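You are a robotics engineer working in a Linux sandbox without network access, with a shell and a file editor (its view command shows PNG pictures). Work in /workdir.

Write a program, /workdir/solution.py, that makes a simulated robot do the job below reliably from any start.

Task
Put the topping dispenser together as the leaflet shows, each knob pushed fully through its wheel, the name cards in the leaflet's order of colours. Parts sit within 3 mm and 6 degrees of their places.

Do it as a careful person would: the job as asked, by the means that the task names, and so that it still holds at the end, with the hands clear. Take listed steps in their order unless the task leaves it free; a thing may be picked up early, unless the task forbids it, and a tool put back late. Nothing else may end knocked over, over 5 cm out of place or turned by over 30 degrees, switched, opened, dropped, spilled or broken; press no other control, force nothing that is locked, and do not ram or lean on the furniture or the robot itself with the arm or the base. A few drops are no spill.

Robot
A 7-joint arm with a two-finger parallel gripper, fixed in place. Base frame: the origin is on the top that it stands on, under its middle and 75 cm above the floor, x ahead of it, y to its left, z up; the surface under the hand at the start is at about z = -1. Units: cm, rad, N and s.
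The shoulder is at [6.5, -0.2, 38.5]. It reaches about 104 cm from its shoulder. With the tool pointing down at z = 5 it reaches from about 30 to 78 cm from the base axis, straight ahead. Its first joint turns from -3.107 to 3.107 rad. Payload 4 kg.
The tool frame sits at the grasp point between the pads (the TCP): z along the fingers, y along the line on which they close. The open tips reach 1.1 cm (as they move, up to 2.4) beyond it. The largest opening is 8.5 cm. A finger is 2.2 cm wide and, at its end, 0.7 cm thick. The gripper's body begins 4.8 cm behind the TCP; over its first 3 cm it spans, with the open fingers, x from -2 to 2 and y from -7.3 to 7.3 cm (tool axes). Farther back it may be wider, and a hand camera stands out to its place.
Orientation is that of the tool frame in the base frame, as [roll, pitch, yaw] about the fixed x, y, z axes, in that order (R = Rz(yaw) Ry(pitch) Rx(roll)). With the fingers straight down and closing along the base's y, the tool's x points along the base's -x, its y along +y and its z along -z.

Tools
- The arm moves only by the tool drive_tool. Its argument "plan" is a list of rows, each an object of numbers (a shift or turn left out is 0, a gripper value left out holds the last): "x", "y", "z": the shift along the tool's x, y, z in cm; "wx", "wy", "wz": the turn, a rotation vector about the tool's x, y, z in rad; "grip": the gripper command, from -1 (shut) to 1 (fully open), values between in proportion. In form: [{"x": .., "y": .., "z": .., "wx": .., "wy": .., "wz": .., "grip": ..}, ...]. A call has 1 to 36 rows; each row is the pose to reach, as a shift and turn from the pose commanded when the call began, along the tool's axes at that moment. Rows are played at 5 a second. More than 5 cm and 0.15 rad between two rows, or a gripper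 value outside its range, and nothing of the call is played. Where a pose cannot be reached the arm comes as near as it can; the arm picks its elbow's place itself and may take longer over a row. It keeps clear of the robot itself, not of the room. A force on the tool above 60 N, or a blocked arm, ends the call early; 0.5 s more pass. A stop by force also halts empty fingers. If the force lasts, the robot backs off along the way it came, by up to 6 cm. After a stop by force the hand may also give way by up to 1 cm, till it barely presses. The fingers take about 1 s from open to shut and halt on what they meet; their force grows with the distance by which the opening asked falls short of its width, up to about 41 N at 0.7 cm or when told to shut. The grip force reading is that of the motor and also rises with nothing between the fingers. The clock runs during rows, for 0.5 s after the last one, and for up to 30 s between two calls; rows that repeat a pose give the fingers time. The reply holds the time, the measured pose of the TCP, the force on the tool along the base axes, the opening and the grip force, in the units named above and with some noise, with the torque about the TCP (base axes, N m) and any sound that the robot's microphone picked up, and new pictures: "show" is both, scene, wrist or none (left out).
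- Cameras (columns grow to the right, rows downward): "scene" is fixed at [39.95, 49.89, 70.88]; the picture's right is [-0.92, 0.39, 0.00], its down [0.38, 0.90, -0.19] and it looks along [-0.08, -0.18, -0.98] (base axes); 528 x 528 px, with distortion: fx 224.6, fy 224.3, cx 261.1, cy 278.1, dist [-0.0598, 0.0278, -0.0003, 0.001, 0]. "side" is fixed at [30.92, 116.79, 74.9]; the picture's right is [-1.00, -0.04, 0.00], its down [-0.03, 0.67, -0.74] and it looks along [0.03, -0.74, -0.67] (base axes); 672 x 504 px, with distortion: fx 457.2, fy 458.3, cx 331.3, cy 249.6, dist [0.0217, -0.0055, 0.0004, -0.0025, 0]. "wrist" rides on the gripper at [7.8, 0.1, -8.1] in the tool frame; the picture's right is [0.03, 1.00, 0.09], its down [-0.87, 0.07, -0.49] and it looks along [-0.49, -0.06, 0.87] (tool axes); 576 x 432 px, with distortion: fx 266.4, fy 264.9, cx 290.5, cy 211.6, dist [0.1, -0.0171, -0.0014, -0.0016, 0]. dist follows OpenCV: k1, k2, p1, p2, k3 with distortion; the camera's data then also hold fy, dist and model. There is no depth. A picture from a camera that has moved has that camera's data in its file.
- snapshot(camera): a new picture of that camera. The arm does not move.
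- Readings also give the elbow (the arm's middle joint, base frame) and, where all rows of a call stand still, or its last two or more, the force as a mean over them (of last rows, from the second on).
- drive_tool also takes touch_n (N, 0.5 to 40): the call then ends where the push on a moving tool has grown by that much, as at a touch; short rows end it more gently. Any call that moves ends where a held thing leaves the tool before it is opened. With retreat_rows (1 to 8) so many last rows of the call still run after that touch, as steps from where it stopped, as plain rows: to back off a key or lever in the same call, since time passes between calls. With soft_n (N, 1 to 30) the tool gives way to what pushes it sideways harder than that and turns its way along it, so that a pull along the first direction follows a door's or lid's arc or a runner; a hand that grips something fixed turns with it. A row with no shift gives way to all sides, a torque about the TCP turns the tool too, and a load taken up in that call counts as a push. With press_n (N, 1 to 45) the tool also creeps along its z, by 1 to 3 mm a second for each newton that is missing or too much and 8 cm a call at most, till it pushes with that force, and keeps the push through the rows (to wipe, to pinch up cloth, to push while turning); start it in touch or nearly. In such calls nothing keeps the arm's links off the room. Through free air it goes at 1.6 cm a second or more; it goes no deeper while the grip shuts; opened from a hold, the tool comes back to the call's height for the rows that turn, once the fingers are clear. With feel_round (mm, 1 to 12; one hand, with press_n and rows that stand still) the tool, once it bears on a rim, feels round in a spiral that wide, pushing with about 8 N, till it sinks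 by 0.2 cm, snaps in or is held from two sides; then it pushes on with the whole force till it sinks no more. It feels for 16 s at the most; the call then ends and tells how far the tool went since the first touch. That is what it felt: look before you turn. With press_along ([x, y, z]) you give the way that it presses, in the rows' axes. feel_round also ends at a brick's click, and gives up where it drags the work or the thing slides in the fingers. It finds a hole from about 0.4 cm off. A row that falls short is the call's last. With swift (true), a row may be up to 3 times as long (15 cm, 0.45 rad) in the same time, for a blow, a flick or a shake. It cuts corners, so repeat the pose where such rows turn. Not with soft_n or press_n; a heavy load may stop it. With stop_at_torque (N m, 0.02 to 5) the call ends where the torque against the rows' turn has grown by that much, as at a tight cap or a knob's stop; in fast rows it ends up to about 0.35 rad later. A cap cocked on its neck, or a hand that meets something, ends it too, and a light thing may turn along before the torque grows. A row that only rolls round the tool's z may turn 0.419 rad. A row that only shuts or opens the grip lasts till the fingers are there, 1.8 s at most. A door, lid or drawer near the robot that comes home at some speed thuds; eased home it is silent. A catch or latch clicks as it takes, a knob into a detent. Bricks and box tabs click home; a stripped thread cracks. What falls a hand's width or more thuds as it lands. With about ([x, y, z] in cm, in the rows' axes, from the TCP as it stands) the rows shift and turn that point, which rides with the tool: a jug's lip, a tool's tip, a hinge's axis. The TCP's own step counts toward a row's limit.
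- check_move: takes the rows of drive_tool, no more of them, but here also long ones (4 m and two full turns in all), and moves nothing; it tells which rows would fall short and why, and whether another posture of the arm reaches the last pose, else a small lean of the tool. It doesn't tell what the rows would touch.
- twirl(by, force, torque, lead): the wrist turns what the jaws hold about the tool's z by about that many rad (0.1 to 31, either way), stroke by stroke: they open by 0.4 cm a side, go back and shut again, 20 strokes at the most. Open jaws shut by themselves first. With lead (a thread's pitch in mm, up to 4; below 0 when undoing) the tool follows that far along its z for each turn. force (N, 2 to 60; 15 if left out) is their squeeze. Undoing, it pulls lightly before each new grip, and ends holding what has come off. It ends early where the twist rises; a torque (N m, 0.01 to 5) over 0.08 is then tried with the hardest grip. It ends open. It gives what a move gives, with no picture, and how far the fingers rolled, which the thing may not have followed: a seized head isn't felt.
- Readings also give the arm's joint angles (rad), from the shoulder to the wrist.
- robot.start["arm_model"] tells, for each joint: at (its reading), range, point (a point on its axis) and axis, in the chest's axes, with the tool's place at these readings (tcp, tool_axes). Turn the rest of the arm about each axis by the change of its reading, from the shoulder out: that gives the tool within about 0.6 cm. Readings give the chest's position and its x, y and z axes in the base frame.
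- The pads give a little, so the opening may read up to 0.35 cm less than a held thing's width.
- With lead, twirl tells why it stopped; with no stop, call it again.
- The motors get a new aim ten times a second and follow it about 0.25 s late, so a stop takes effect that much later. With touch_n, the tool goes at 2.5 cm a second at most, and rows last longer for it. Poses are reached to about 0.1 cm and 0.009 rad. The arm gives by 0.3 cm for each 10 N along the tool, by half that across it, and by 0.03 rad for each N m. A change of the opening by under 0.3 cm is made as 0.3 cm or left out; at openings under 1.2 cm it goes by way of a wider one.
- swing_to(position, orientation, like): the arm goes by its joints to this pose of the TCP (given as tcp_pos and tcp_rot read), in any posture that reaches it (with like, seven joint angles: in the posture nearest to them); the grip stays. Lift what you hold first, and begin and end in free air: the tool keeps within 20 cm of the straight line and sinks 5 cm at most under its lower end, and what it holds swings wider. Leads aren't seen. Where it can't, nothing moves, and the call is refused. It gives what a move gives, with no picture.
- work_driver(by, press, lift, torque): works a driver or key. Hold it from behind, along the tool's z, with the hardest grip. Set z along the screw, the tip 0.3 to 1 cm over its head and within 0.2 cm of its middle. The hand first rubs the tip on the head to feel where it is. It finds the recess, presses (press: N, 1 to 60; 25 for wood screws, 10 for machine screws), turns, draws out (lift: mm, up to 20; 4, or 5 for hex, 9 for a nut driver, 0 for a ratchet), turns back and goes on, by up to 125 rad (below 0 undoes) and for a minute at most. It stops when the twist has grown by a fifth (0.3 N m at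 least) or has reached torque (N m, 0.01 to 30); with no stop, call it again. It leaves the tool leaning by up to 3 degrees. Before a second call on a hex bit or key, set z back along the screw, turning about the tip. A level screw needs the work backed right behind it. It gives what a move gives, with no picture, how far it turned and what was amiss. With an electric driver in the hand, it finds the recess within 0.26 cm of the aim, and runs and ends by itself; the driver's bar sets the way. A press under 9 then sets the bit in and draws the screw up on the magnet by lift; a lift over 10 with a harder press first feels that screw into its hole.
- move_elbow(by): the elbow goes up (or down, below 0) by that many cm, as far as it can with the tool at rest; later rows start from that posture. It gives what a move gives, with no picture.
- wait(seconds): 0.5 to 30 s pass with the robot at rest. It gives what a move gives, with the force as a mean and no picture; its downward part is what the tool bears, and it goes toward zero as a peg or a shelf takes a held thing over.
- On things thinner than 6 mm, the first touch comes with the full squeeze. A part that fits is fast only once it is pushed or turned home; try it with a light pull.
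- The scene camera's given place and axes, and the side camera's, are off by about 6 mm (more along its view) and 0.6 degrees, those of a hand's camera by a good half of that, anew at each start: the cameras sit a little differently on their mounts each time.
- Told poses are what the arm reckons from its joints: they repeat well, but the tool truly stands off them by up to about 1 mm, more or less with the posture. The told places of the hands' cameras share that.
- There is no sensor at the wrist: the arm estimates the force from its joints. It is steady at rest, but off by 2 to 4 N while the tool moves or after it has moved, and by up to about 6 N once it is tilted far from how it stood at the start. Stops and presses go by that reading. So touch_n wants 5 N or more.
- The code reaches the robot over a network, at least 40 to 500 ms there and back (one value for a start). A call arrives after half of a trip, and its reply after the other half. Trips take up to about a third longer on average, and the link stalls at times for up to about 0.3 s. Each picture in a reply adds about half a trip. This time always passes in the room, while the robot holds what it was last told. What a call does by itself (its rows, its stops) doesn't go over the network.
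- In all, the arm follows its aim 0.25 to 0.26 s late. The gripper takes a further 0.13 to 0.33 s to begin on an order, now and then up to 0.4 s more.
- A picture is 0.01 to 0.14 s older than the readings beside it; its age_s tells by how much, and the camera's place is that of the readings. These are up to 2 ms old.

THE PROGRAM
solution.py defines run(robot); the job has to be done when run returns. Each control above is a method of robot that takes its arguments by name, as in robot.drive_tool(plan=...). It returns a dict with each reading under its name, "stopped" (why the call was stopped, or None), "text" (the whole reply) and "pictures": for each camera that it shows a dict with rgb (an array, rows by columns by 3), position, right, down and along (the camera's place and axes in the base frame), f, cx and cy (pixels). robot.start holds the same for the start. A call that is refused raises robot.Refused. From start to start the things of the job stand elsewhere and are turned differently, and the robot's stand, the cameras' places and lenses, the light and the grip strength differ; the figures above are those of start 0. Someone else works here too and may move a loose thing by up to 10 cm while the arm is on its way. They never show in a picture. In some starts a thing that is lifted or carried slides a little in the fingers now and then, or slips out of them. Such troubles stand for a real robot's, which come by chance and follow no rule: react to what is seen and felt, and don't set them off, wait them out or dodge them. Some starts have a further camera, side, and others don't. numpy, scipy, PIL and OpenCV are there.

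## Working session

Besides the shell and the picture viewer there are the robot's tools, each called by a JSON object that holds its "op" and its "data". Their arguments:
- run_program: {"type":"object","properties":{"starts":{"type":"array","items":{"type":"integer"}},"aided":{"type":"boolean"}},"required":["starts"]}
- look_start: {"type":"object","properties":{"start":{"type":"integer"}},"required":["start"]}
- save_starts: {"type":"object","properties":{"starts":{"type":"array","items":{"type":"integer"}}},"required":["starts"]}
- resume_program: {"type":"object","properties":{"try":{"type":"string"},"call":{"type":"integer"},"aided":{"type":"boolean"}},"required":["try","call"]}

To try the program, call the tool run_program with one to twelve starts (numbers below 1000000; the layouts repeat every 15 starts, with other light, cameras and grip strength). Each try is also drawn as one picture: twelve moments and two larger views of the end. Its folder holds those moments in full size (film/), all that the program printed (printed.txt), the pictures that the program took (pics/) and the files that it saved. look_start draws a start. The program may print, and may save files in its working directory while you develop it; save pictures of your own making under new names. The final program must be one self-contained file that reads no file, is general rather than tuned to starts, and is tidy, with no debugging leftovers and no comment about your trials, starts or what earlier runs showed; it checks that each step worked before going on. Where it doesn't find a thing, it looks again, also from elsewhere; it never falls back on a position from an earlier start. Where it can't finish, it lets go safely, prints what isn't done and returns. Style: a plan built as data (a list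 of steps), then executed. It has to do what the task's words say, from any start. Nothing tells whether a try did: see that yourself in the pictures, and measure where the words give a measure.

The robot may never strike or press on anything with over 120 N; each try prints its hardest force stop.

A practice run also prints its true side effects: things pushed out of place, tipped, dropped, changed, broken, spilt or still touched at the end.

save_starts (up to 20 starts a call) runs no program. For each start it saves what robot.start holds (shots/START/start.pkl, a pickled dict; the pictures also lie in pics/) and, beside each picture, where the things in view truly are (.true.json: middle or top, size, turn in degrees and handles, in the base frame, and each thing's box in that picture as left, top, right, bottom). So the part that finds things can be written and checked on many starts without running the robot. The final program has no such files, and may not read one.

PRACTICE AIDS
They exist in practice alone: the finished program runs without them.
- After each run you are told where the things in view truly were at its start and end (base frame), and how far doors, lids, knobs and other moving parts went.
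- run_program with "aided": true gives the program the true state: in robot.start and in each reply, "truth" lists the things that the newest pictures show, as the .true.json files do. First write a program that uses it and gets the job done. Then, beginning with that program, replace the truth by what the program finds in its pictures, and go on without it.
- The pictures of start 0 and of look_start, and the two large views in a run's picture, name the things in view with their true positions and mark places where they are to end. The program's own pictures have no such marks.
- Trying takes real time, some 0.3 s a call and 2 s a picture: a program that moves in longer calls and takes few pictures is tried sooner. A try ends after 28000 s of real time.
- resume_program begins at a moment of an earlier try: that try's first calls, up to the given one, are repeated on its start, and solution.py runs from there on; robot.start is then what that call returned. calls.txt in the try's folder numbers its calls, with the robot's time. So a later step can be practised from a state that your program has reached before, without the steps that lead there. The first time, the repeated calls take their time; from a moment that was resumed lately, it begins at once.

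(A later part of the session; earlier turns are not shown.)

View /workdir/v/a.png

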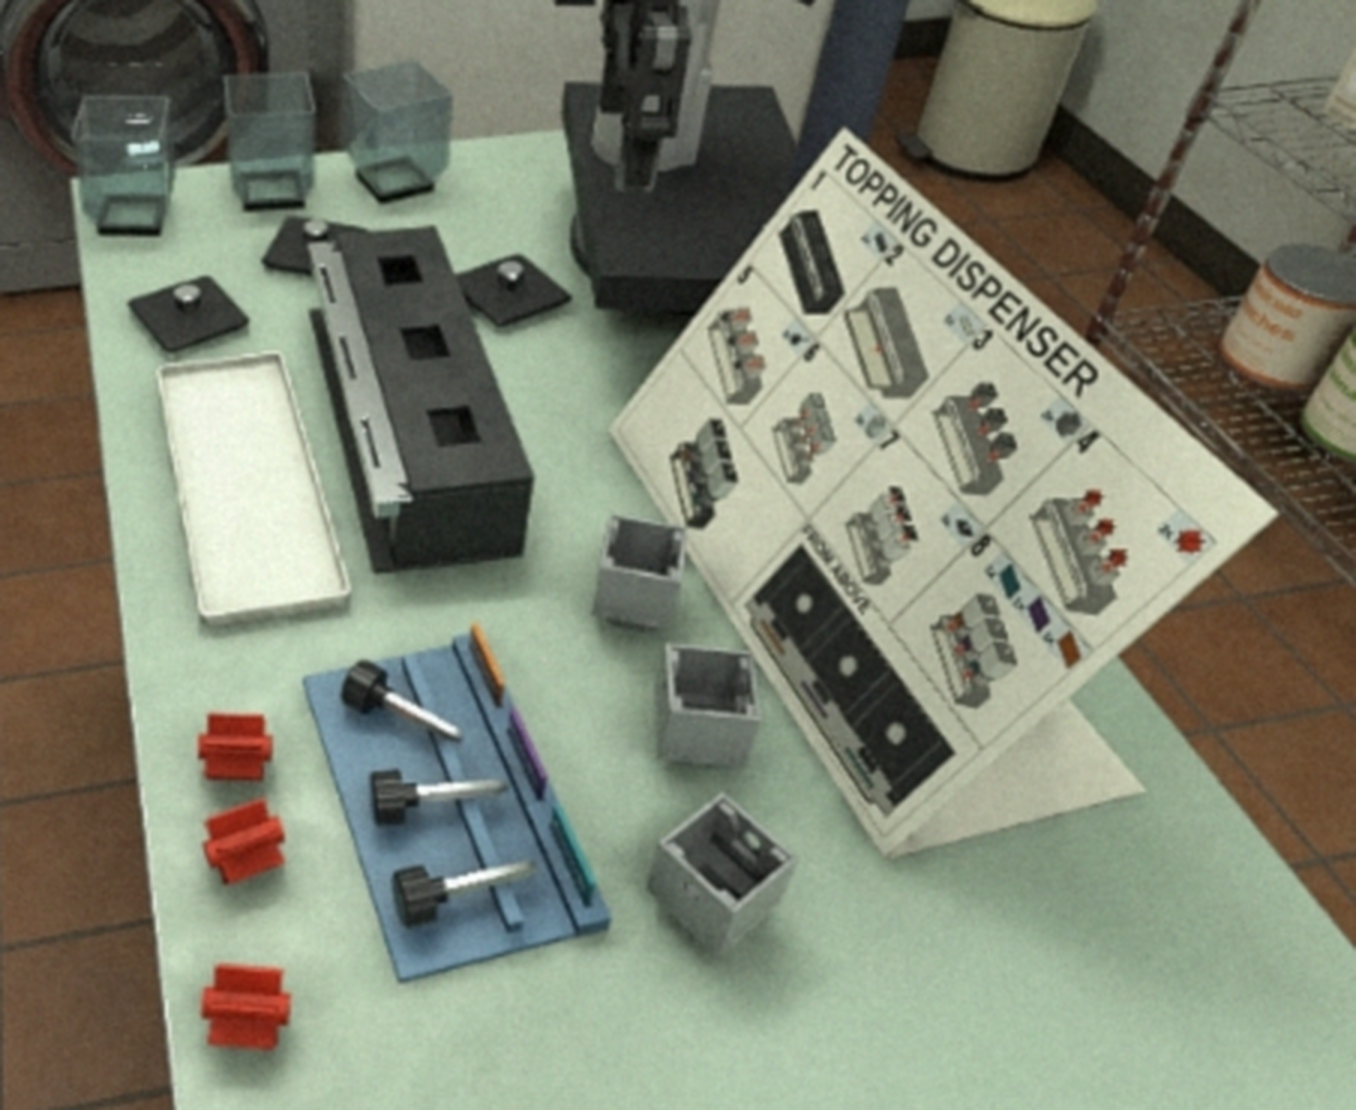

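View /workdir/v/b.png

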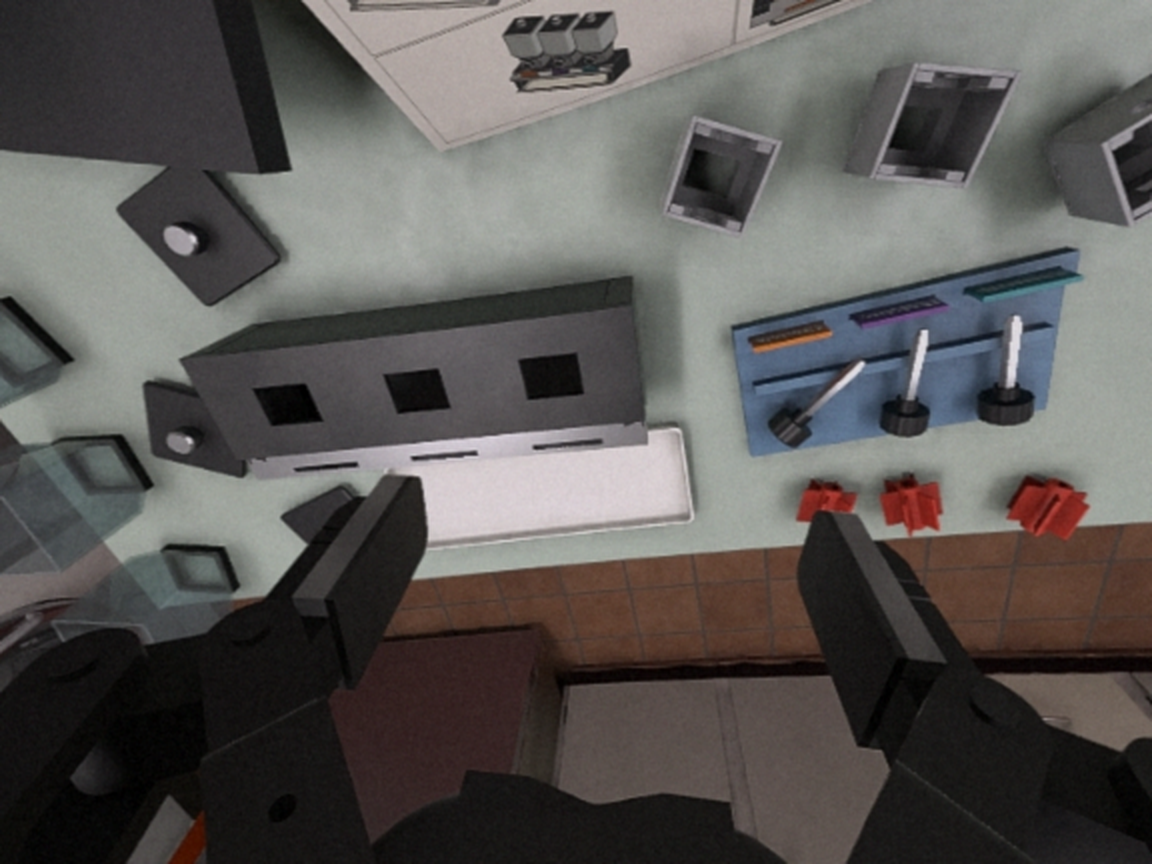

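View /workdir/v/sc0.png

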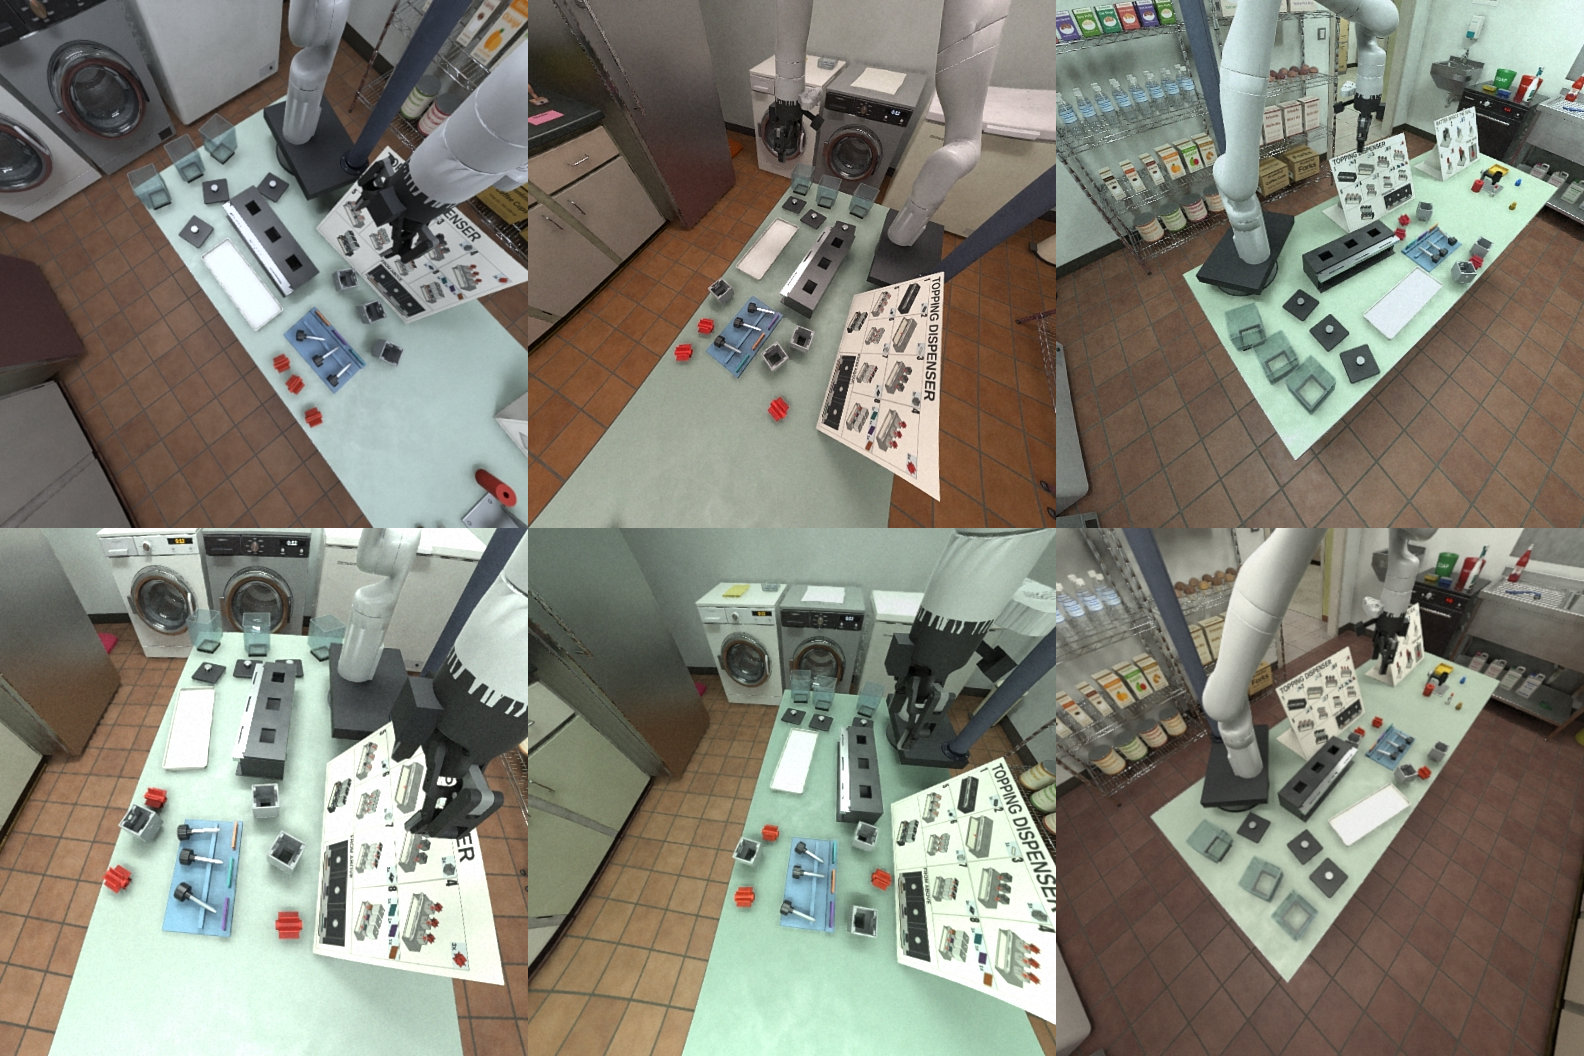

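View /workdir/v/sc1.png

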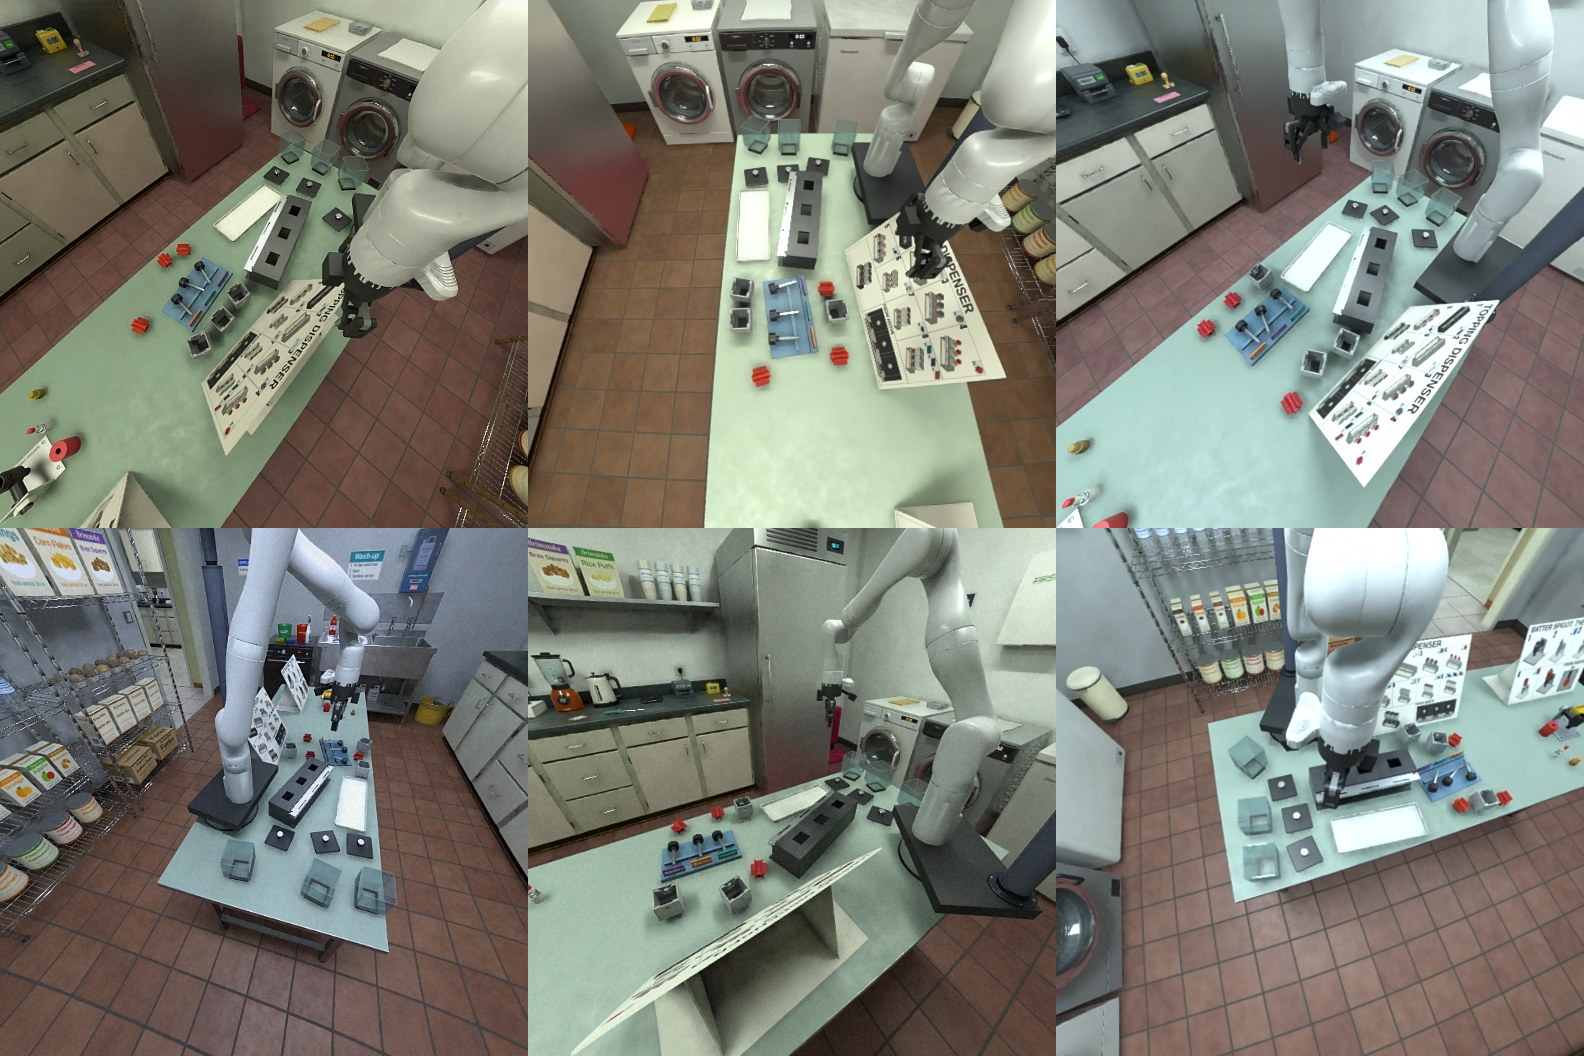

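View /workdir/v/sc2.png

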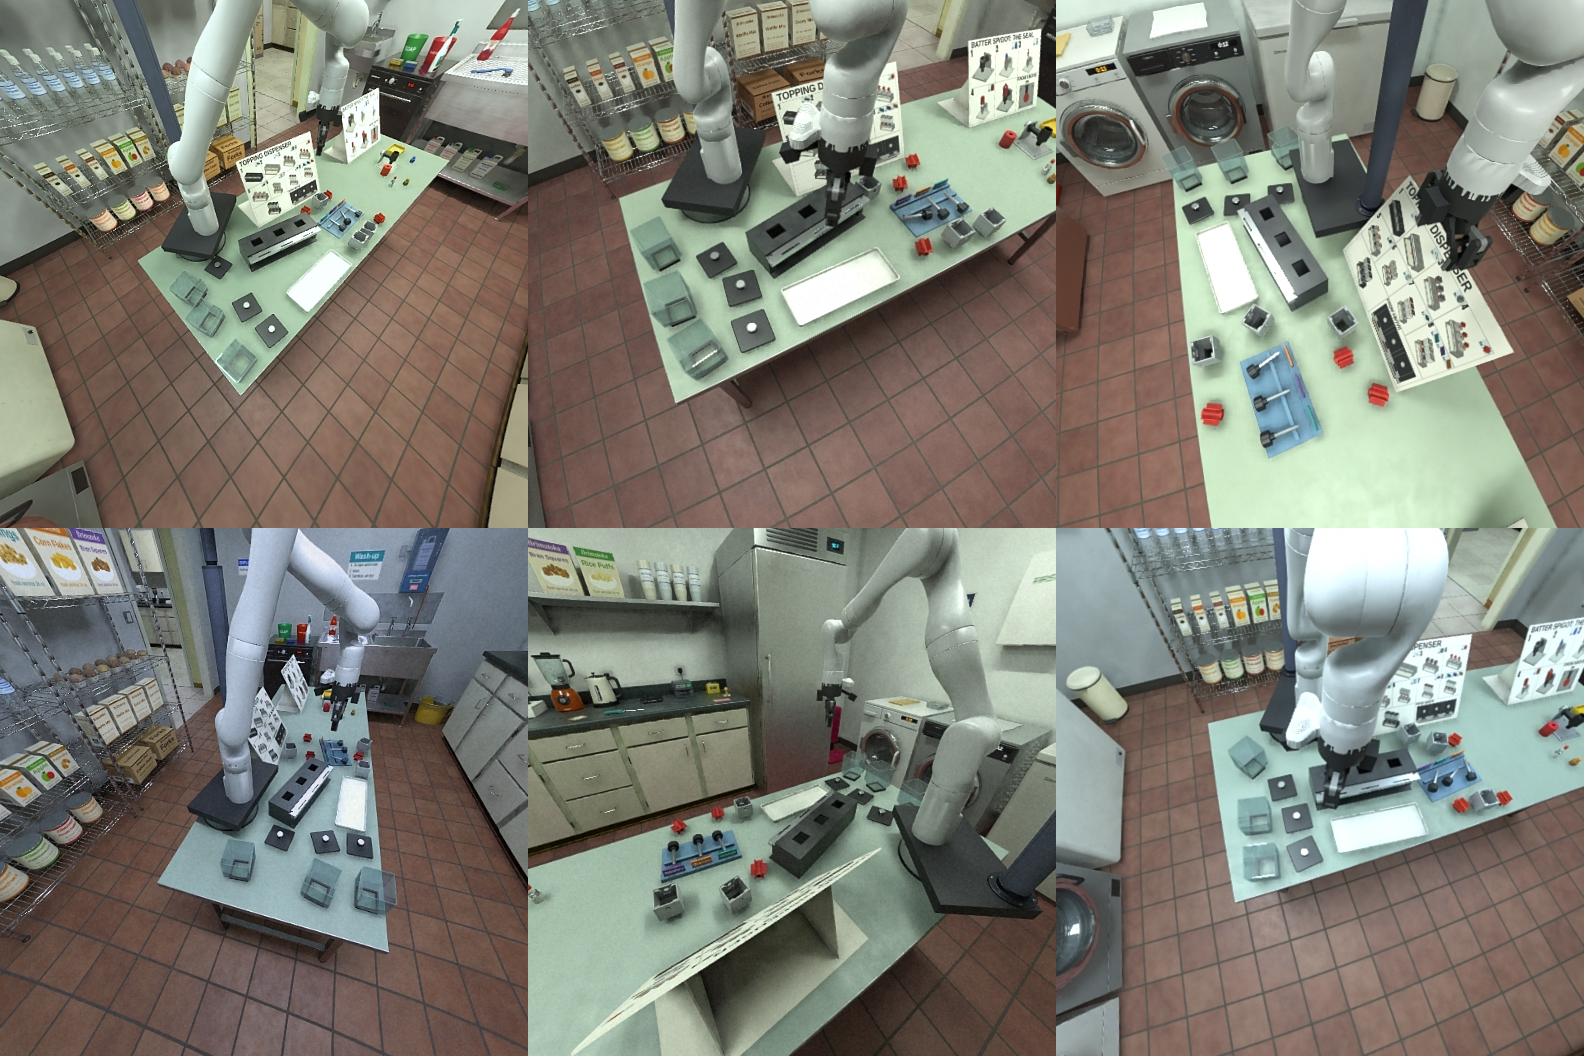

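```bash
cd /workdir && python3 -c "
import json,pickle,glob
for s in range(15):
    d=pickle.load(open(f'shots/{s}/start.pkl','rb'))
    print('==',s,d['tcp_pos'],d['tcp_rot'],d['joint angles'],list(d['pictures']),d['pictures']['scene']['position'], d['pictures']['wrist']['f'])
    seen={}
    for f in glob.glob(f'shots/{s}/pics/*.true.json'):
        for t in json.load(open(f))['things']:
            seen[(t['name'],tuple(t['centre']))]=t
    if s in (0,1,2,7):
      for k,t in sorted(seen.items()): print('  ',{a:b for a,b in t.items() if a!='box'})
    else:
      print([ (t['name'][:12],t['centre'][:2],t['yaw']) for k,t in sorted(seen.items()) if 'stand' in k[0] or 'crumb' in k[0]], len(seen))
"
```

```text
== 0 [16.11, 43.11, 35.13] [3.138, -0.002, 3.141] [1.281, 0.368, -0.079, 1.585, 0.028, 1.187, 1.777] ['scene', 'wrist', 'side'] [39.95 49.89 70.88] 266.4
   {'name': 'almonds name card', 'centre': [17.9, 70.7, 1.1], 'size': [5.6, 0.4, 3.4], 'yaw': 107.0, 'tilt': 0, 'foot_top_z': [-0.6, 2.8]}
   {'name': 'crumb catcher', 'centre': [40.9, 36.1, -0.2], 'size': [29.7, 11.2, 1.6], 'yaw': 104.0, 'tilt': 0, 'foot_top_z': [-1.0, 0.6]}
   {'name': 'dispenser knob', 'centre': [25.8, 66.4, 1.3], 'size': [3.3, 8.7, 3.3], 'yaw': 98.0, 'tilt': 0, 'foot_top_z': [-0.4, 2.9]}
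   {'name': 'dispenser knob', 'centre': [28.0, 60.0, 1.3], 'size': [3.3, 8.7, 3.3], 'yaw': 58.0, 'tilt': 0, 'foot_top_z': [-0.4, 2.9]}
   {'name': 'granola name card', 'centre': [22.5, 56.2, 1.1], 'size': [5.6, 0.4, 3.4], 'yaw': 107.0, 'tilt': 0, 'foot_top_z': [-0.6, 2.8]}
   {'name': 'hopper lid', 'centre': [36.8, 2.7, 0.7], 'size': [8.8, 8.8, 3.3], 'yaw': 76.0, 'tilt': 0, 'foot_top_z': [-1.0, 2.3]}
   {'name': 'hopper lid', 'centre': [48.1, 14.1, 0.7], 'size': [8.8, 8.8, 3.3], 'yaw': 123.0, 'tilt': 0, 'foot_top_z': [-1.0, 2.3]}
   {'name': 'portion wheel', 'centre': [37.9, 70.3, 1.1], 'size': [4.6, 4.8, 4.1], 'yaw': 115.0, 'tilt': 0, 'foot_top_z': [-1.0, 3.1]}
   {'name': 'portion wheel', 'centre': [39.1, 63.4, 1.1], 'size': [4.6, 4.8, 4.1], 'yaw': 90.0, 'tilt': 0, 'foot_top_z': [-1.0, 3.1]}
   {'name': 'raisins name card', 'centre': [20.2, 63.5, 1.1], 'size': [5.6, 0.4, 3.4], 'yaw': -73.0, 'tilt': 0, 'foot_top_z': [-0.6, 2.8]}
   {'name': 'topping dispenser stand', 'centre': [27.9, 28.1, 3.3], 'size': [34.0, 11.8, 8.6], 'yaw': 101.0, 'tilt': 0, 'foot_top_z': [-1.0, 7.6]}
   {'name': 'topping hopper', 'centre': [42.0, -8.4, 4.8], 'size': [8.6, 8.6, 11.5], 'yaw': 98.0, 'tilt': 0, 'foot_top_z': [-1.0, 10.5]}
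   {'name': 'topping hopper', 'centre': [55.9, -3.0, 4.8], 'size': [8.6, 8.6, 11.5], 'yaw': 91.0, 'tilt': 0, 'foot_top_z': [-1.0, 10.5]}
   {'name': 'wheel chute', 'centre': [8.5, 60.3, 2.3], 'size': [5.6, 5.6, 6.6], 'yaw': 85.0, 'tilt': 0, 'foot_top_z': [-1.0, 5.6]}
   {'name': 'wheel chute', 'centre': [9.6, 72.6, 2.3], 'size': [5.6, 5.6, 6.6], 'yaw': 130.0, 'tilt': 0, 'foot_top_z': [-1.0, 5.6]}
   {'name': 'wheel chute', 'centre': [11.3, 48.4, 2.3], 'size': [5.6, 5.6, 6.6], 'yaw': 77.0, 'tilt': 0, 'foot_top_z': [-1.0, 5.6]}
== 1 [49.11, 4.97, 32.84] [-3.141, 0.0, -3.142] [-0.524, 0.564, -0.998, 1.635, 0.499, 1.22, 2.562] ['scene', 'wrist', 'side'] [22.13 64.72 71.64] 221.1
   {'name': 'almonds name card', 'centre': [37.0, 61.0, 1.8], 'size': [5.6, 0.4, 3.4], 'yaw': 81.0, 'tilt': 0, 'foot_top_z': [0.1, 3.5]}
   {'name': 'crumb catcher', 'centre': [50.3, 18.8, 0.5], 'size': [29.7, 11.2, 1.6], 'yaw': 85.0, 'tilt': 0, 'foot_top_z': [-0.3, 1.3]}
   {'name': 'dispenser knob', 'centre': [39.9, 44.1, 2.0], 'size': [3.3, 8.7, 3.3], 'yaw': 102.0, 'tilt': 0, 'foot_top_z': [0.3, 3.6]}
   {'name': 'dispenser knob', 'centre': [41.3, 50.6, 2.0], 'size': [3.3, 8.7, 3.3], 'yaw': 98.0, 'tilt': 0, 'foot_top_z': [0.3, 3.6]}
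   {'name': 'granola name card', 'centre': [35.8, 53.5, 1.8], 'size': [5.6, 0.4, 3.4], 'yaw': 81.0, 'tilt': 0, 'foot_top_z': [0.1, 3.5]}
   {'name': 'hopper lid', 'centre': [39.9, -2.9, 1.4], 'size': [8.8, 8.8, 3.3], 'yaw': 78.0, 'tilt': 0, 'foot_top_z': [-0.3, 3.0]}
   {'name': 'hopper lid', 'centre': [51.0, -7.4, 1.4], 'size': [8.8, 8.8, 3.3], 'yaw': 87.0, 'tilt': 0, 'foot_top_z': [-0.3, 3.0]}
   {'name': 'portion wheel', 'centre': [22.6, 66.7, 1.8], 'size': [4.6, 4.8, 4.1], 'yaw': 70.0, 'tilt': 0, 'foot_top_z': [-0.3, 3.8]}
   {'name': 'portion wheel', 'centre': [53.4, 56.4, 1.8], 'size': [4.6, 4.8, 4.1], 'yaw': 104.0, 'tilt': 0, 'foot_top_z': [-0.3, 3.8]}
   {'name': 'raisins name card', 'centre': [34.5, 46.0, 1.8], 'size': [5.6, 0.4, 3.4], 'yaw': -99.0, 'tilt': 0, 'foot_top_z': [0.1, 3.5]}
   {'name': 'topping dispenser stand', 'centre': [28.4, 21.9, 4.0], 'size': [34.0, 11.8, 8.6], 'yaw': 84.0, 'tilt': 0, 'foot_top_z': [-0.3, 8.3]}
   {'name': 'topping hopper', 'centre': [38.7, -15.8, 5.5], 'size': [8.6, 8.6, 11.5], 'yaw': 95.0, 'tilt': 0, 'foot_top_z': [-0.3, 11.2]}
   {'name': 'topping hopper', 'centre': [52.4, -19.1, 5.5], 'size': [8.6, 8.6, 11.5], 'yaw': 91.0, 'tilt': 0, 'foot_top_z': [-0.3, 11.2]}
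   {'name': 'wheel chute', 'centre': [24.2, 47.5, 3.0], 'size': [5.6, 5.6, 6.6], 'yaw': 94.0, 'tilt': 0, 'foot_top_z': [-0.3, 6.3]}
   {'name': 'wheel chute', 'centre': [29.2, 55.5, 3.0], 'size': [5.6, 5.6, 6.6], 'yaw': 62.0, 'tilt': 0, 'foot_top_z': [-0.3, 6.3]}
   {'name': 'wheel chute', 'centre': [54.7, 44.6, 3.0], 'size': [5.6, 5.6, 6.6], 'yaw': 73.0, 'tilt': 0, 'foot_top_z': [-0.3, 6.3]}
== 2 [33.48, 31.56, 36.0] [3.141, 0.0, 3.14] [0.785, 0.309, -0.087, 1.644, 0.03, 1.19, 2.26] ['scene', 'wrist', 'side'] [ 39.92 -49.63  71.98] 219.7
   {'name': 'almonds name card', 'centre': [57.3, 24.8, 2.1], 'size': [5.6, 0.4, 3.4], 'yaw': 53.0, 'tilt': 0, 'foot_top_z': [0.4, 3.8]}
   {'name': 'crumb catcher', 'centre': [56.3, 0.2, 0.8], 'size': [29.7, 11.2, 1.6], 'yaw': 55.0, 'tilt': 0, 'foot_top_z': [0.0, 1.6]}
   {'name': 'dispenser knob', 'centre': [64.1, 21.9, 2.2], 'size': [3.3, 8.7, 3.3], 'yaw': 57.0, 'tilt': 0, 'foot_top_z': [0.6, 3.9]}
   {'name': 'dispenser knob', 'centre': [67.2, 26.0, 2.2], 'size': [3.3, 8.7, 3.3], 'yaw': 51.0, 'tilt': 0, 'foot_top_z': [0.6, 3.9]}
   {'name': 'granola name card', 'centre': [66.5, 37.0, 2.1], 'size': [5.6, 0.4, 3.4], 'yaw': -127.0, 'tilt': 0, 'foot_top_z': [0.4, 3.8]}
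   {'name': 'hopper lid', 'centre': [34.5, -16.7, 1.6], 'size': [8.8, 8.8, 3.3], 'yaw': 55.0, 'tilt': 0, 'foot_top_z': [0.0, 3.3]}
   {'name': 'hopper lid', 'centre': [44.6, -23.7, 1.6], 'size': [8.8, 8.8, 3.3], 'yaw': 33.0, 'tilt': 0, 'foot_top_z': [0.0, 3.3]}
   {'name': 'portion wheel', 'centre': [54.6, 39.5, 2.1], 'size': [4.6, 4.8, 4.1], 'yaw': 27.0, 'tilt': 0, 'foot_top_z': [0.0, 4.1]}
   {'name': 'portion wheel', 'centre': [81.6, 22.1, 2.1], 'size': [4.6, 4.8, 4.1], 'yaw': 58.0, 'tilt': 0, 'foot_top_z': [0.0, 4.1]}
   {'name': 'raisins name card', 'centre': [61.9, 30.9, 2.1], 'size': [5.6, 0.4, 3.4], 'yaw': 53.0, 'tilt': 0, 'foot_top_z': [0.4, 3.8]}
   {'name': 'topping dispenser stand', 'centre': [36.2, 12.7, 4.3], 'size': [34.0, 11.8, 8.6], 'yaw': 46.0, 'tilt': 0, 'foot_top_z': [0.0, 8.6]}
   {'name': 'topping hopper', 'centre': [23.5, -29.6, 5.7], 'size': [8.6, 8.6, 11.5], 'yaw': 47.0, 'tilt': 0, 'foot_top_z': [0.0, 11.5]}
   {'name': 'topping hopper', 'centre': [33.7, -33.9, 5.7], 'size': [8.6, 8.6, 11.5], 'yaw': 60.0, 'tilt': 0, 'foot_top_z': [0.0, 11.5]}
   {'name': 'wheel chute', 'centre': [62.5, 45.6, 3.3], 'size': [5.6, 5.6, 6.6], 'yaw': 89.0, 'tilt': 0, 'foot_top_z': [0.0, 6.6]}
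   {'name': 'wheel chute', 'centre': [75.3, 14.3, 3.3], 'size': [5.6, 5.6, 6.6], 'yaw': 13.0, 'tilt': 0, 'foot_top_z': [0.0, 6.6]}
   {'name': 'wheel chute', 'centre': [83.8, 28.5, 3.3], 'size': [5.6, 5.6, 6.6], 'yaw': 58.0, 'tilt': 0, 'foot_top_z': [0.0, 6.6]}
== 3 [8.89, 48.94, 31.73] [3.142, 0.0, -3.142] [1.431, 0.508, -0.124, 1.48, 0.065, 1.157, 1.576] ['scene', 'wrist', 'side'] [22.03 64.71 55.88] 265.1
[('crumb catche', [49.3, 15.3], 98.0), ('topping disp', [28.1, 13.4], 88.0)] 16
== 4 [26.75, 37.39, 35.02] [3.142, 0.0, 3.142] [1.009, 0.337, -0.072, 1.635, 0.026, 1.169, 2.056] ['scene', 'wrist', 'side'] [40.02 64.71 55.56] 251.7
[('crumb catche', [47.1, 16.3], 82.0), ('topping disp', [26.3, 23.4], 89.0)] 16
== 5 [50.37, 18.91, 34.41] [3.141, -0.002, -3.14] [-0.028, 0.562, -0.709, 1.442, 0.372, 1.276, 2.428] ['scene', 'wrist', 'side'] [ 22.02 -49.69  71.19] 255.8
[('crumb catche', [47.5, -15.8], 27.0), ('topping disp', [30.9, -1.0], 49.0)] 16
== 6 [27.88, 36.59, 35.36] [3.142, 0.0, 3.142] [0.974, 0.33, -0.073, 1.632, 0.026, 1.18, 2.087] ['scene', 'wrist', 'side'] [40.03 49.75 71.77] 268.2
[('crumb catche', [50.8, -8.2], 54.0), ('topping disp', [38.2, 5.9], 72.0)] 16
== 7 [15.31, 43.4, 30.01] [3.14, 0.0, 3.142] [1.269, 0.428, -0.122, 1.676, 0.059, 1.04, 1.73] ['scene', 'wrist', 'side'] [39.99 64.73 71.08] 272.3
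   {'name': 'almonds name card', 'centre': [32.7, 46.9, 1.3], 'size': [5.6, 0.4, 3.4], 'yaw': -84.0, 'tilt': 0, 'foot_top_z': [-0.4, 3.0]}
   {'name': 'crumb catcher', 'centre': [49.2, 14.8, 0.0], 'size': [29.7, 11.2, 1.6], 'yaw': 91.0, 'tilt': 0, 'foot_top_z': [-0.8, 0.8]}
   {'name': 'dispenser knob', 'centre': [39.3, 47.6, 1.4], 'size': [3.3, 8.7, 3.3], 'yaw': 96.0, 'tilt': 0, 'foot_top_z': [-0.2, 3.1]}
   {'name': 'dispenser knob', 'centre': [39.6, 39.0, 1.4], 'size': [3.3, 8.7, 3.3], 'yaw': 106.0, 'tilt': 0, 'foot_top_z': [-0.2, 3.1]}
   {'name': 'granola name card', 'centre': [31.9, 54.5, 1.3], 'size': [5.6, 0.4, 3.4], 'yaw': -84.0, 'tilt': 0, 'foot_top_z': [-0.4, 3.0]}
   {'name': 'hopper lid', 'centre': [36.2, -8.2, 0.8], 'size': [8.8, 8.8, 3.3], 'yaw': 93.0, 'tilt': 0, 'foot_top_z': [-0.8, 2.5]}
   {'name': 'hopper lid', 'centre': [48.9, -7.0, 0.8], 'size': [8.8, 8.8, 3.3], 'yaw': 98.0, 'tilt': 0, 'foot_top_z': [-0.8, 2.5]}
   {'name': 'portion wheel', 'centre': [25.1, 59.7, 1.2], 'size': [4.6, 4.8, 4.1], 'yaw': 93.0, 'tilt': 0, 'foot_top_z': [-0.8, 3.3]}
   {'name': 'portion wheel', 'centre': [26.7, 40.4, 1.2], 'size': [4.6, 4.8, 4.1], 'yaw': 91.0, 'tilt': 0, 'foot_top_z': [-0.8, 3.3]}
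   {'name': 'raisins name card', 'centre': [33.5, 39.3, 1.3], 'size': [5.6, 0.4, 3.4], 'yaw': -83.0, 'tilt': 0, 'foot_top_z': [-0.4, 3.0]}
   {'name': 'topping dispenser stand', 'centre': [32.8, 15.6, 3.5], 'size': [34.0, 11.8, 8.6], 'yaw': 81.0, 'tilt': 0, 'foot_top_z': [-0.8, 7.8]}
   {'name': 'topping hopper', 'centre': [35.4, -22.5, 4.9], 'size': [8.6, 8.6, 11.5], 'yaw': 87.0, 'tilt': 0, 'foot_top_z': [-0.8, 10.7]}
   {'name': 'topping hopper', 'centre': [48.6, -24.5, 4.9], 'size': [8.6, 8.6, 11.5], 'yaw': 62.0, 'tilt': 0, 'foot_top_z': [-0.8, 10.7]}
   {'name': 'wheel chute', 'centre': [25.1, 47.9, 2.5], 'size': [5.6, 5.6, 6.6], 'yaw': 95.0, 'tilt': 0, 'foot_top_z': [-0.8, 5.8]}
   {'name': 'wheel chute', 'centre': [51.6, 40.6, 2.5], 'size': [5.6, 5.6, 6.6], 'yaw': 79.0, 'tilt': 0, 'foot_top_z': [-0.8, 5.8]}
   {'name': 'wheel chute', 'centre': [51.6, 49.6, 2.5], 'size': [5.6, 5.6, 6.6], 'yaw': 91.0, 'tilt': 0, 'foot_top_z': [-0.8, 5.8]}
== 8 [48.18, 25.18, 37.43] [-3.142, 0.0, 3.14] [0.262, 0.503, -0.45, 1.349, 0.216, 1.337, 2.426] ['scene', 'wrist', 'side'] [ 5.23 64.76 71.81] 258.0
[('crumb catche', [44.6, 28.8], 100.0), ('topping disp', [25.6, 26.0], 114.0)] 16
== 9 [31.77, 28.1, 31.75] [-3.141, 0.0, 3.141] [0.717, 0.276, -0.136, 1.843, 0.044, 1.025, 2.269] ['scene', 'wrist', 'side'] [ 39.82 -49.61  71.51] 271.9
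[('crumb catche', [45.4, 23.7], 95.0), ('topping disp', [24.9, 18.4], 79.0)] 16
== 10 [34.27, -41.06, 29.01] [3.14, 0.002, 3.14] [-0.93, 0.546, 0.065, 1.501, -0.04, 1.094, -2.138] ['scene', 'wrist', 'side'] [40.05 49.5  55.51] 247.7
[('crumb catche', [44.4, -25.1], 39.0), ('topping disp', [37.4, -6.7], 56.0)] 16
== 11 [20.9, -41.42, 31.69] [3.142, 0.0, -3.141] [-1.19, 0.394, 0.052, 1.662, -0.023, 1.086, -1.892] ['scene', 'wrist', 'side'] [ 21.94 -64.77  71.05] 219.7
[('crumb catche', [37.2, -35.9], 25.0), ('topping disp', [29.0, -21.9], 27.0)] 16
== 12 [45.81, 32.52, 30.38] [3.141, 0.0, -3.142] [0.562, 0.579, -0.199, 1.41, 0.119, 1.162, 2.365] ['scene', 'wrist', 'side'] [ 39.94 -49.7   71.48] 232.3
[('crumb catche', [55.0, -9.5], 55.0), ('topping disp', [36.2, 3.7], 40.0)] 16
== 13 [38.81, -24.68, 30.16] [-3.142, 0.0, 3.142] [-0.412, 0.356, 0.318, 1.792, -0.129, 1.012, -2.363] ['scene', 'wrist', 'side'] [ 39.88 -64.43  71.3 ] 237.8
[('crumb catche', [43.3, -25.1], 37.0), ('topping disp', [32.4, -9.7], 49.0)] 16
== 14 [-2.87, 45.86, 33.97] [3.14, 0.0, -3.14] [1.698, 0.433, -0.093, 1.524, 0.042, 1.185, 1.347] ['scene', 'wrist', 'side'] [21.92 64.75 71.66] 246.0
[('crumb catche', [39.7, 18.6], 100.0), ('topping disp', [22.5, 20.6], 105.0)] 16
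```

{"op": "look_start", "data": {"start": 2}}

```text
time: 0.0
tcp_pos: [33.48, 31.56, 36.0]
tcp_rot: [3.141, 0.0, 3.14]
force: [0.0, 0.0, 0.0]
moment: [0.0, 0.0, 0.0]
gripper_width: 8.5
grip_force: 0.1
joint angles: [0.785, 0.309, -0.087, 1.644, 0.03, 1.19, 2.26]
elbow: [15.4, 8.61, 78.6]
chest position: [0.02, -0.0, 38.48]
chest axes: [[1.0, -0.0003, 0.0], [0.0003, 1.0, 0.0], [0.0, 0.0, 1.0]]
pictures: runs/002_start2/pics/000_scene.png, runs/002_start2/pics/000_wrist.png, runs/002_start2/pics/000_side.png
```

View /workdir/runs/002_start2/pics/000_scene.png

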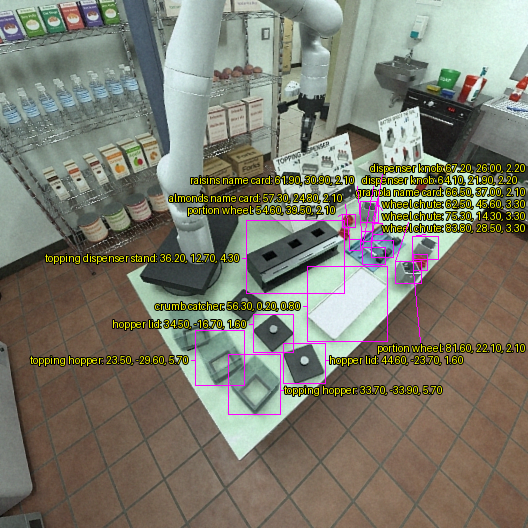

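View /workdir/runs/002_start2/pics/000_side.png

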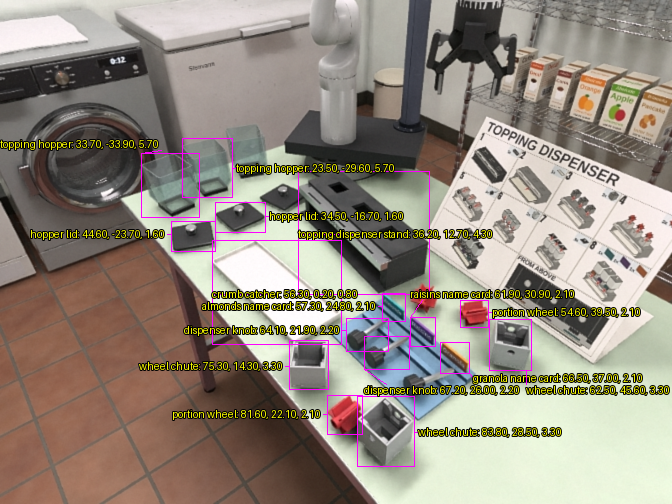

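```bash
cd /workdir && mkdir -p dev && cat > dev/geo.py <<'EOF'
import numpy as np, cv2, json, pickle
from scipy.spatial.transform import Rotation as Rot
from PIL import Image
class Cam:
    def __init__(s, d):
        s.p=np.array(d['position'],float)
        R=np.array([d['right'],d['down'],d['along']],float).T
        u,_,vt=np.linalg.svd(R); s.R=u@vt
        s.K=np.array([[d['f'],0,d['cx']],[0,d.get('fy',d['f']),d['cy']],[0,0,1.]])
        s.D=np.array(d.get('dist',[0]*5),float); s.rgb=d.get('rgb')
    def proj(s,P):
        P=np.asarray(P,float); q=(P.reshape(-1,3)-s.p)@s.R
        uv,_=cv2.projectPoints(q,np.zeros(3),np.zeros(3),s.K,s.D)
        return uv.reshape(P.shape[:-1]+(2,))
    def ray(s,uv):
        uv=np.asarray(uv,float)
        n=cv2.undistortPointsIter(uv.reshape(-1,1,2),s.K,s.D,None,None,(3,50,1e-9)).reshape(-1,2)
        d=np.c_[n,np.ones(len(n))]@s.R.T
        d/=np.linalg.norm(d,axis=1,keepdims=True)
        return d.reshape(uv.shape[:-1]+(3,))
    def onz(s,uv,z):
        d=s.ray(uv); t=(z-s.p[2])/d[...,2]
        return s.p+d*t[...,None]
def load(path):
    d=json.load(open(path.replace('.png','.json'))); d['rgb']=np.array(Image.open(path).convert('RGB'))
    return Cam(d)
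def tri(cams,uvs):
    A=np.zeros((3,3));b=np.zeros(3)
    for c,uv in zip(cams,uvs):
        d=c.ray(np.array(uv,float)); M=np.eye(3)-np.outer(d,d); A+=M;b+=M@c.p
    return np.linalg.solve(A,b)
EOF
python3 -c "
import sys; sys.path.insert(0,'dev')
from geo import *
a=load('shots/0/pics/000_side.png'); b=load('shots/0/pics/000_scene.png'); w=load('shots/0/pics/000_wrist.png')
f=lambda x,y:(220+x/3,100+y/3)
print(a.onz(f(612,432),-1), a.onz(f(888,855),-1), w.onz((221,75),-1), a.onz(f(1143,790),-1))
print(tri([a,b],[f(840,128),(390,146)]))
print(b.onz((317,228),-1),b.onz((407,323),-1))
import pickle
for s in range(15):
  d=pickle.load(open(f'shots/{s}/start.pkl','rb'))
  R=Rot.from_euler('xyz',d['tcp_rot']).as_matrix(); c=Cam(d['pictures']['wrist'])
  print(s,np.round((c.p-d['tcp_pos'])@R,2),np.round(R.T@c.R[:,2],3),np.round(R.T@c.R[:,0],3),c.K[0,0],c.K[:2,2],c.D,c.rgb.shape, d['pictures']['side']['position'],d['pictures']['side']['f'])
"

```

```text
[11.0901993  29.37235931 -1.        ] [-1.64984816 68.65619478 -1.        ] [10.9148052  29.12200309 -1.        ] [-19.3205754   63.15285448  -1.        ]
[-3.08557266 24.77152891 25.7959795 ]
[ 9.89266428 28.29379637 -1.        ] [-2.78350327 68.73804849 -1.        ]
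0 [ 7.73  0.12 -8.07] [-0.491 -0.064  0.869] [0.032 0.995 0.091] 266.4 [290.5 211.6] [ 0.1    -0.0171 -0.0014 -0.0016  0.    ] (432, 576, 3) [ 30.92 116.79  74.9 ] 457.2
1 [ 7.7  -0.57 -8.31] [-0.389 -0.044  0.92 ] [-0.04   0.999  0.031] 221.1 [270.7 223.8] [ 0.1    -0.0196  0.0021 -0.0003  0.    ] (432, 576, 3) [85.71 92.92 67.72] 487.6
2 [ 7.94 -0.07 -8.24] [-0.472 -0.04   0.881] [0.014 0.999 0.053] 219.7 [281.1 225.3] [ 0.0568 -0.0064  0.0006  0.0003  0.    ] (432, 576, 3) [126.23  33.59  69.6 ] 507.4
3 [ 8.28  0.53 -8.51] [-0.407 -0.004  0.913] [0.036 0.999 0.02 ] 265.1 [291.3 221.2] [ 0.061  -0.0184  0.0008  0.0001  0.    ] (432, 576, 3) [105.04  75.92  77.76] 572.4
4 [ 7.77  0.34 -8.48] [-0.503 -0.001  0.864] [0.025 1.    0.016] 251.7 [288.7 224. ] [ 0.0859 -0.0322 -0.0004 -0.0002  0.    ] (432, 576, 3) [ 87.51 -33.53  93.26] 542.3
5 [ 8.43  0.58 -8.54] [-0.488  0.013  0.873] [-0.002  1.    -0.016] 255.8 [288.3 211.6] [ 0.0553 -0.0259  0.0007 -0.0006  0.    ] (432, 576, 3) [119.96  10.07  70.06] 493.2
6 [ 8.08 -0.02 -8.08] [-0.394 -0.004  0.919] [0.025 1.    0.015] 268.2 [292.3 223.2] [ 0.1    -0.0316  0.0025 -0.0009  0.    ] (432, 576, 3) [124.25  34.09 129.43] 598.4
7 [ 7.81  0.27 -8.34] [-0.499 -0.028  0.866] [-0.055  0.999  0.001] 272.3 [281.5 222.5] [ 0.0578 -0.022  -0.0007 -0.0009  0.    ] (432, 576, 3) [ 81.18 -34.72  87.15] 515.5
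8 [ 7.53 -0.5  -8.16] [-0.38   0.066  0.923] [-0.048  0.995 -0.091] 258.0 [287.5 212.1] [ 0.0621  0.0079 -0.0006 -0.0017  0.    ] (432, 576, 3) [80.19 91.33 77.43] 466.4
9 [ 7.92 -0.46 -8.42] [-0.386 -0.051  0.921] [0.02  0.998 0.064] 271.9 [275.7 210.9] [ 0.0635 -0.0028 -0.001  -0.0012  0.    ] (432, 576, 3) [ 79.35 155.63 116.98] 668.9
10 [ 7.94 -0.1  -8.4 ] [-0.385 -0.015  0.923] [-0.015  1.     0.011] 247.7 [287.8 225.2] [ 0.1    -0.0235 -0.0008  0.0006  0.    ] (432, 576, 3) [111.16  -4.53  91.42] 464.3
11 [ 8.15 -0.18 -8.5 ] [-0.407  0.039  0.913] [-0.054  0.996 -0.066] 219.7 [297.5 218.1] [ 0.1    -0.0305  0.0013  0.0001  0.    ] (432, 576, 3) [121.22 -21.09  73.22] 556.0
12 [ 8.21  0.15 -8.33] [-0.407 -0.023  0.913] [-0.087  0.996 -0.014] 232.3 [295.8 222.8] [ 0.0638 -0.0024 -0.0017 -0.0008  0.    ] (432, 576, 3) [112.02   7.04  90.88] 463.3
13 [ 8.4   0.29 -8.33] [-0.371  0.008  0.929] [-0.079  0.996 -0.04 ] 237.8 [282.4 209.4] [ 0.0955 -0.0325  0.002   0.0005  0.    ] (432, 576, 3) [127.82 -27.28 118.56] 675.1
14 [ 8.23  0.36 -8.61] [-0.44   0.033  0.897] [ 0.054  0.998 -0.01 ] 246.0 [287.7 214.4] [ 0.0598 -0.0051 -0.0011  0.0004  0.    ] (432, 576, 3) [75.94 74.95 82.91] 485.1
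```

```bash
cd /workdir && cat > dev/mv.py <<'EOF'
import numpy as np, pickle
from scipy.spatial.transform import Rotation as Rot, Slerp
def Rm(rpy): return Rot.from_euler('xyz',rpy).as_matrix()
def down(yaw, lean=0.0):
    # tool x points to heading yaw
    return Rot.from_euler('z',yaw).as_matrix()@Rot.from_euler('y',lean).as_matrix()@np.diag([1.,-1,-1])
class Arm:
    def __init__(s,robot):
        s.r=robot; s.upd(robot.start); s.grip=1.0
        c=robot.start['pictures'].get('wrist')
        if c is not None:
            s.cp=(np.array(c['position'])-s.p)@s.R
            s.cR=s.R.T@np.array([c['right'],c['down'],c['along']]).T
        s.log=[]
    def upd(s,o):
        s.o=o; s.p=np.array(o['tcp_pos']); s.R=Rm(o['tcp_rot']); s.q=np.array(o['joint angles']); return o
    def rows(s,way,step=4.5,turn=0.14):
        rows=[]; p,R=s.p,s.R
        for (p2,R2) in way:
            p2=np.array(p2,float); R2=R if R2 is None else R2
            w=Rot.from_matrix(R.T@R2).as_rotvec()
            n=max(1,int(np.ceil(max(np.linalg.norm(p2-p)/step,np.linalg.norm(w)/turn))))
            for i in range(1,n+1):
                rows.append((p+(p2-p)*i/n,R@Rot.from_rotvec(w*i/n).as_matrix()))
            p,R=p2,R2
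        return rows
    def go(s,way,grip=None,show='none',hold=0,step=4.5,**kw):
        rows=s.rows(way,step); rows+= [rows[-1]]*hold
        if grip is not None: s.grip=grip
        while rows:
            part,rows=rows[:36],rows[36:]
            plan=[]
            for p,R in part:
                d=s.R.T@(p-s.p); w=Rot.from_matrix(s.R.T@R).as_rotvec()
                plan.append(dict(x=d[0],y=d[1],z=d[2],wx=w[0],wy=w[1],wz=w[2],grip=s.grip))
            plan=[{k:float(v) for k,v in r.items()} for r in plan]
            o=s.upd(s.r.drive_tool(plan=plan,show=show if not rows else 'none',**kw))
            if o['stopped']: print('STOP',o['stopped']); break
        return o
    def campose(s,eye,at,up=(0,0,1)):
        eye=np.array(eye,float); z=np.array(at,float)-eye; z/=np.linalg.norm(z)
        x=np.cross(z,up); x/=np.linalg.norm(x); y=np.cross(z,x)
        R=np.array([x,y,z]).T@s.cR.T
        u,_,vt=np.linalg.svd(R); R=u@vt
        return eye-R@s.cp,R
EOF
cat > solution.py <<'EOF'
import sys,os
sys.path.insert(0,'/workdir/dev')
from mv import *
def run(robot):
    print(os.getcwd(), [m for m in dir(robot) if not m.startswith('_')])
    a=Arm(robot)
    o=a.go([(a.p+[12,0,0],down(np.radians(100)))]); print(o['text'])
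    o=a.go([(a.p,down(np.radians(18)))],show='wrist'); print(o['text'])
    n=np.array([0.835,0.27,0.48]); r=np.array([-0.306,0.952,0]); u=np.cross(n,r)
    C=np.array([-2.4,46.7,12.4])
    for dr,du,d in [(0,2,30),(-13,6,17),(0,6,17),(13,6,17),(13,-1,17),(0,-1,17),(-13,-1,17)]:
        at=C+r*dr+u*du
        eye=at+(n*0.94+u*0.34)*d
        p,R=a.campose(eye,at)
        print('want',p,R[:,2])
        o=a.go([(p,R)],show='wrist',hold=2); print(o['text'])
EOF
```

```text
(no output)
```

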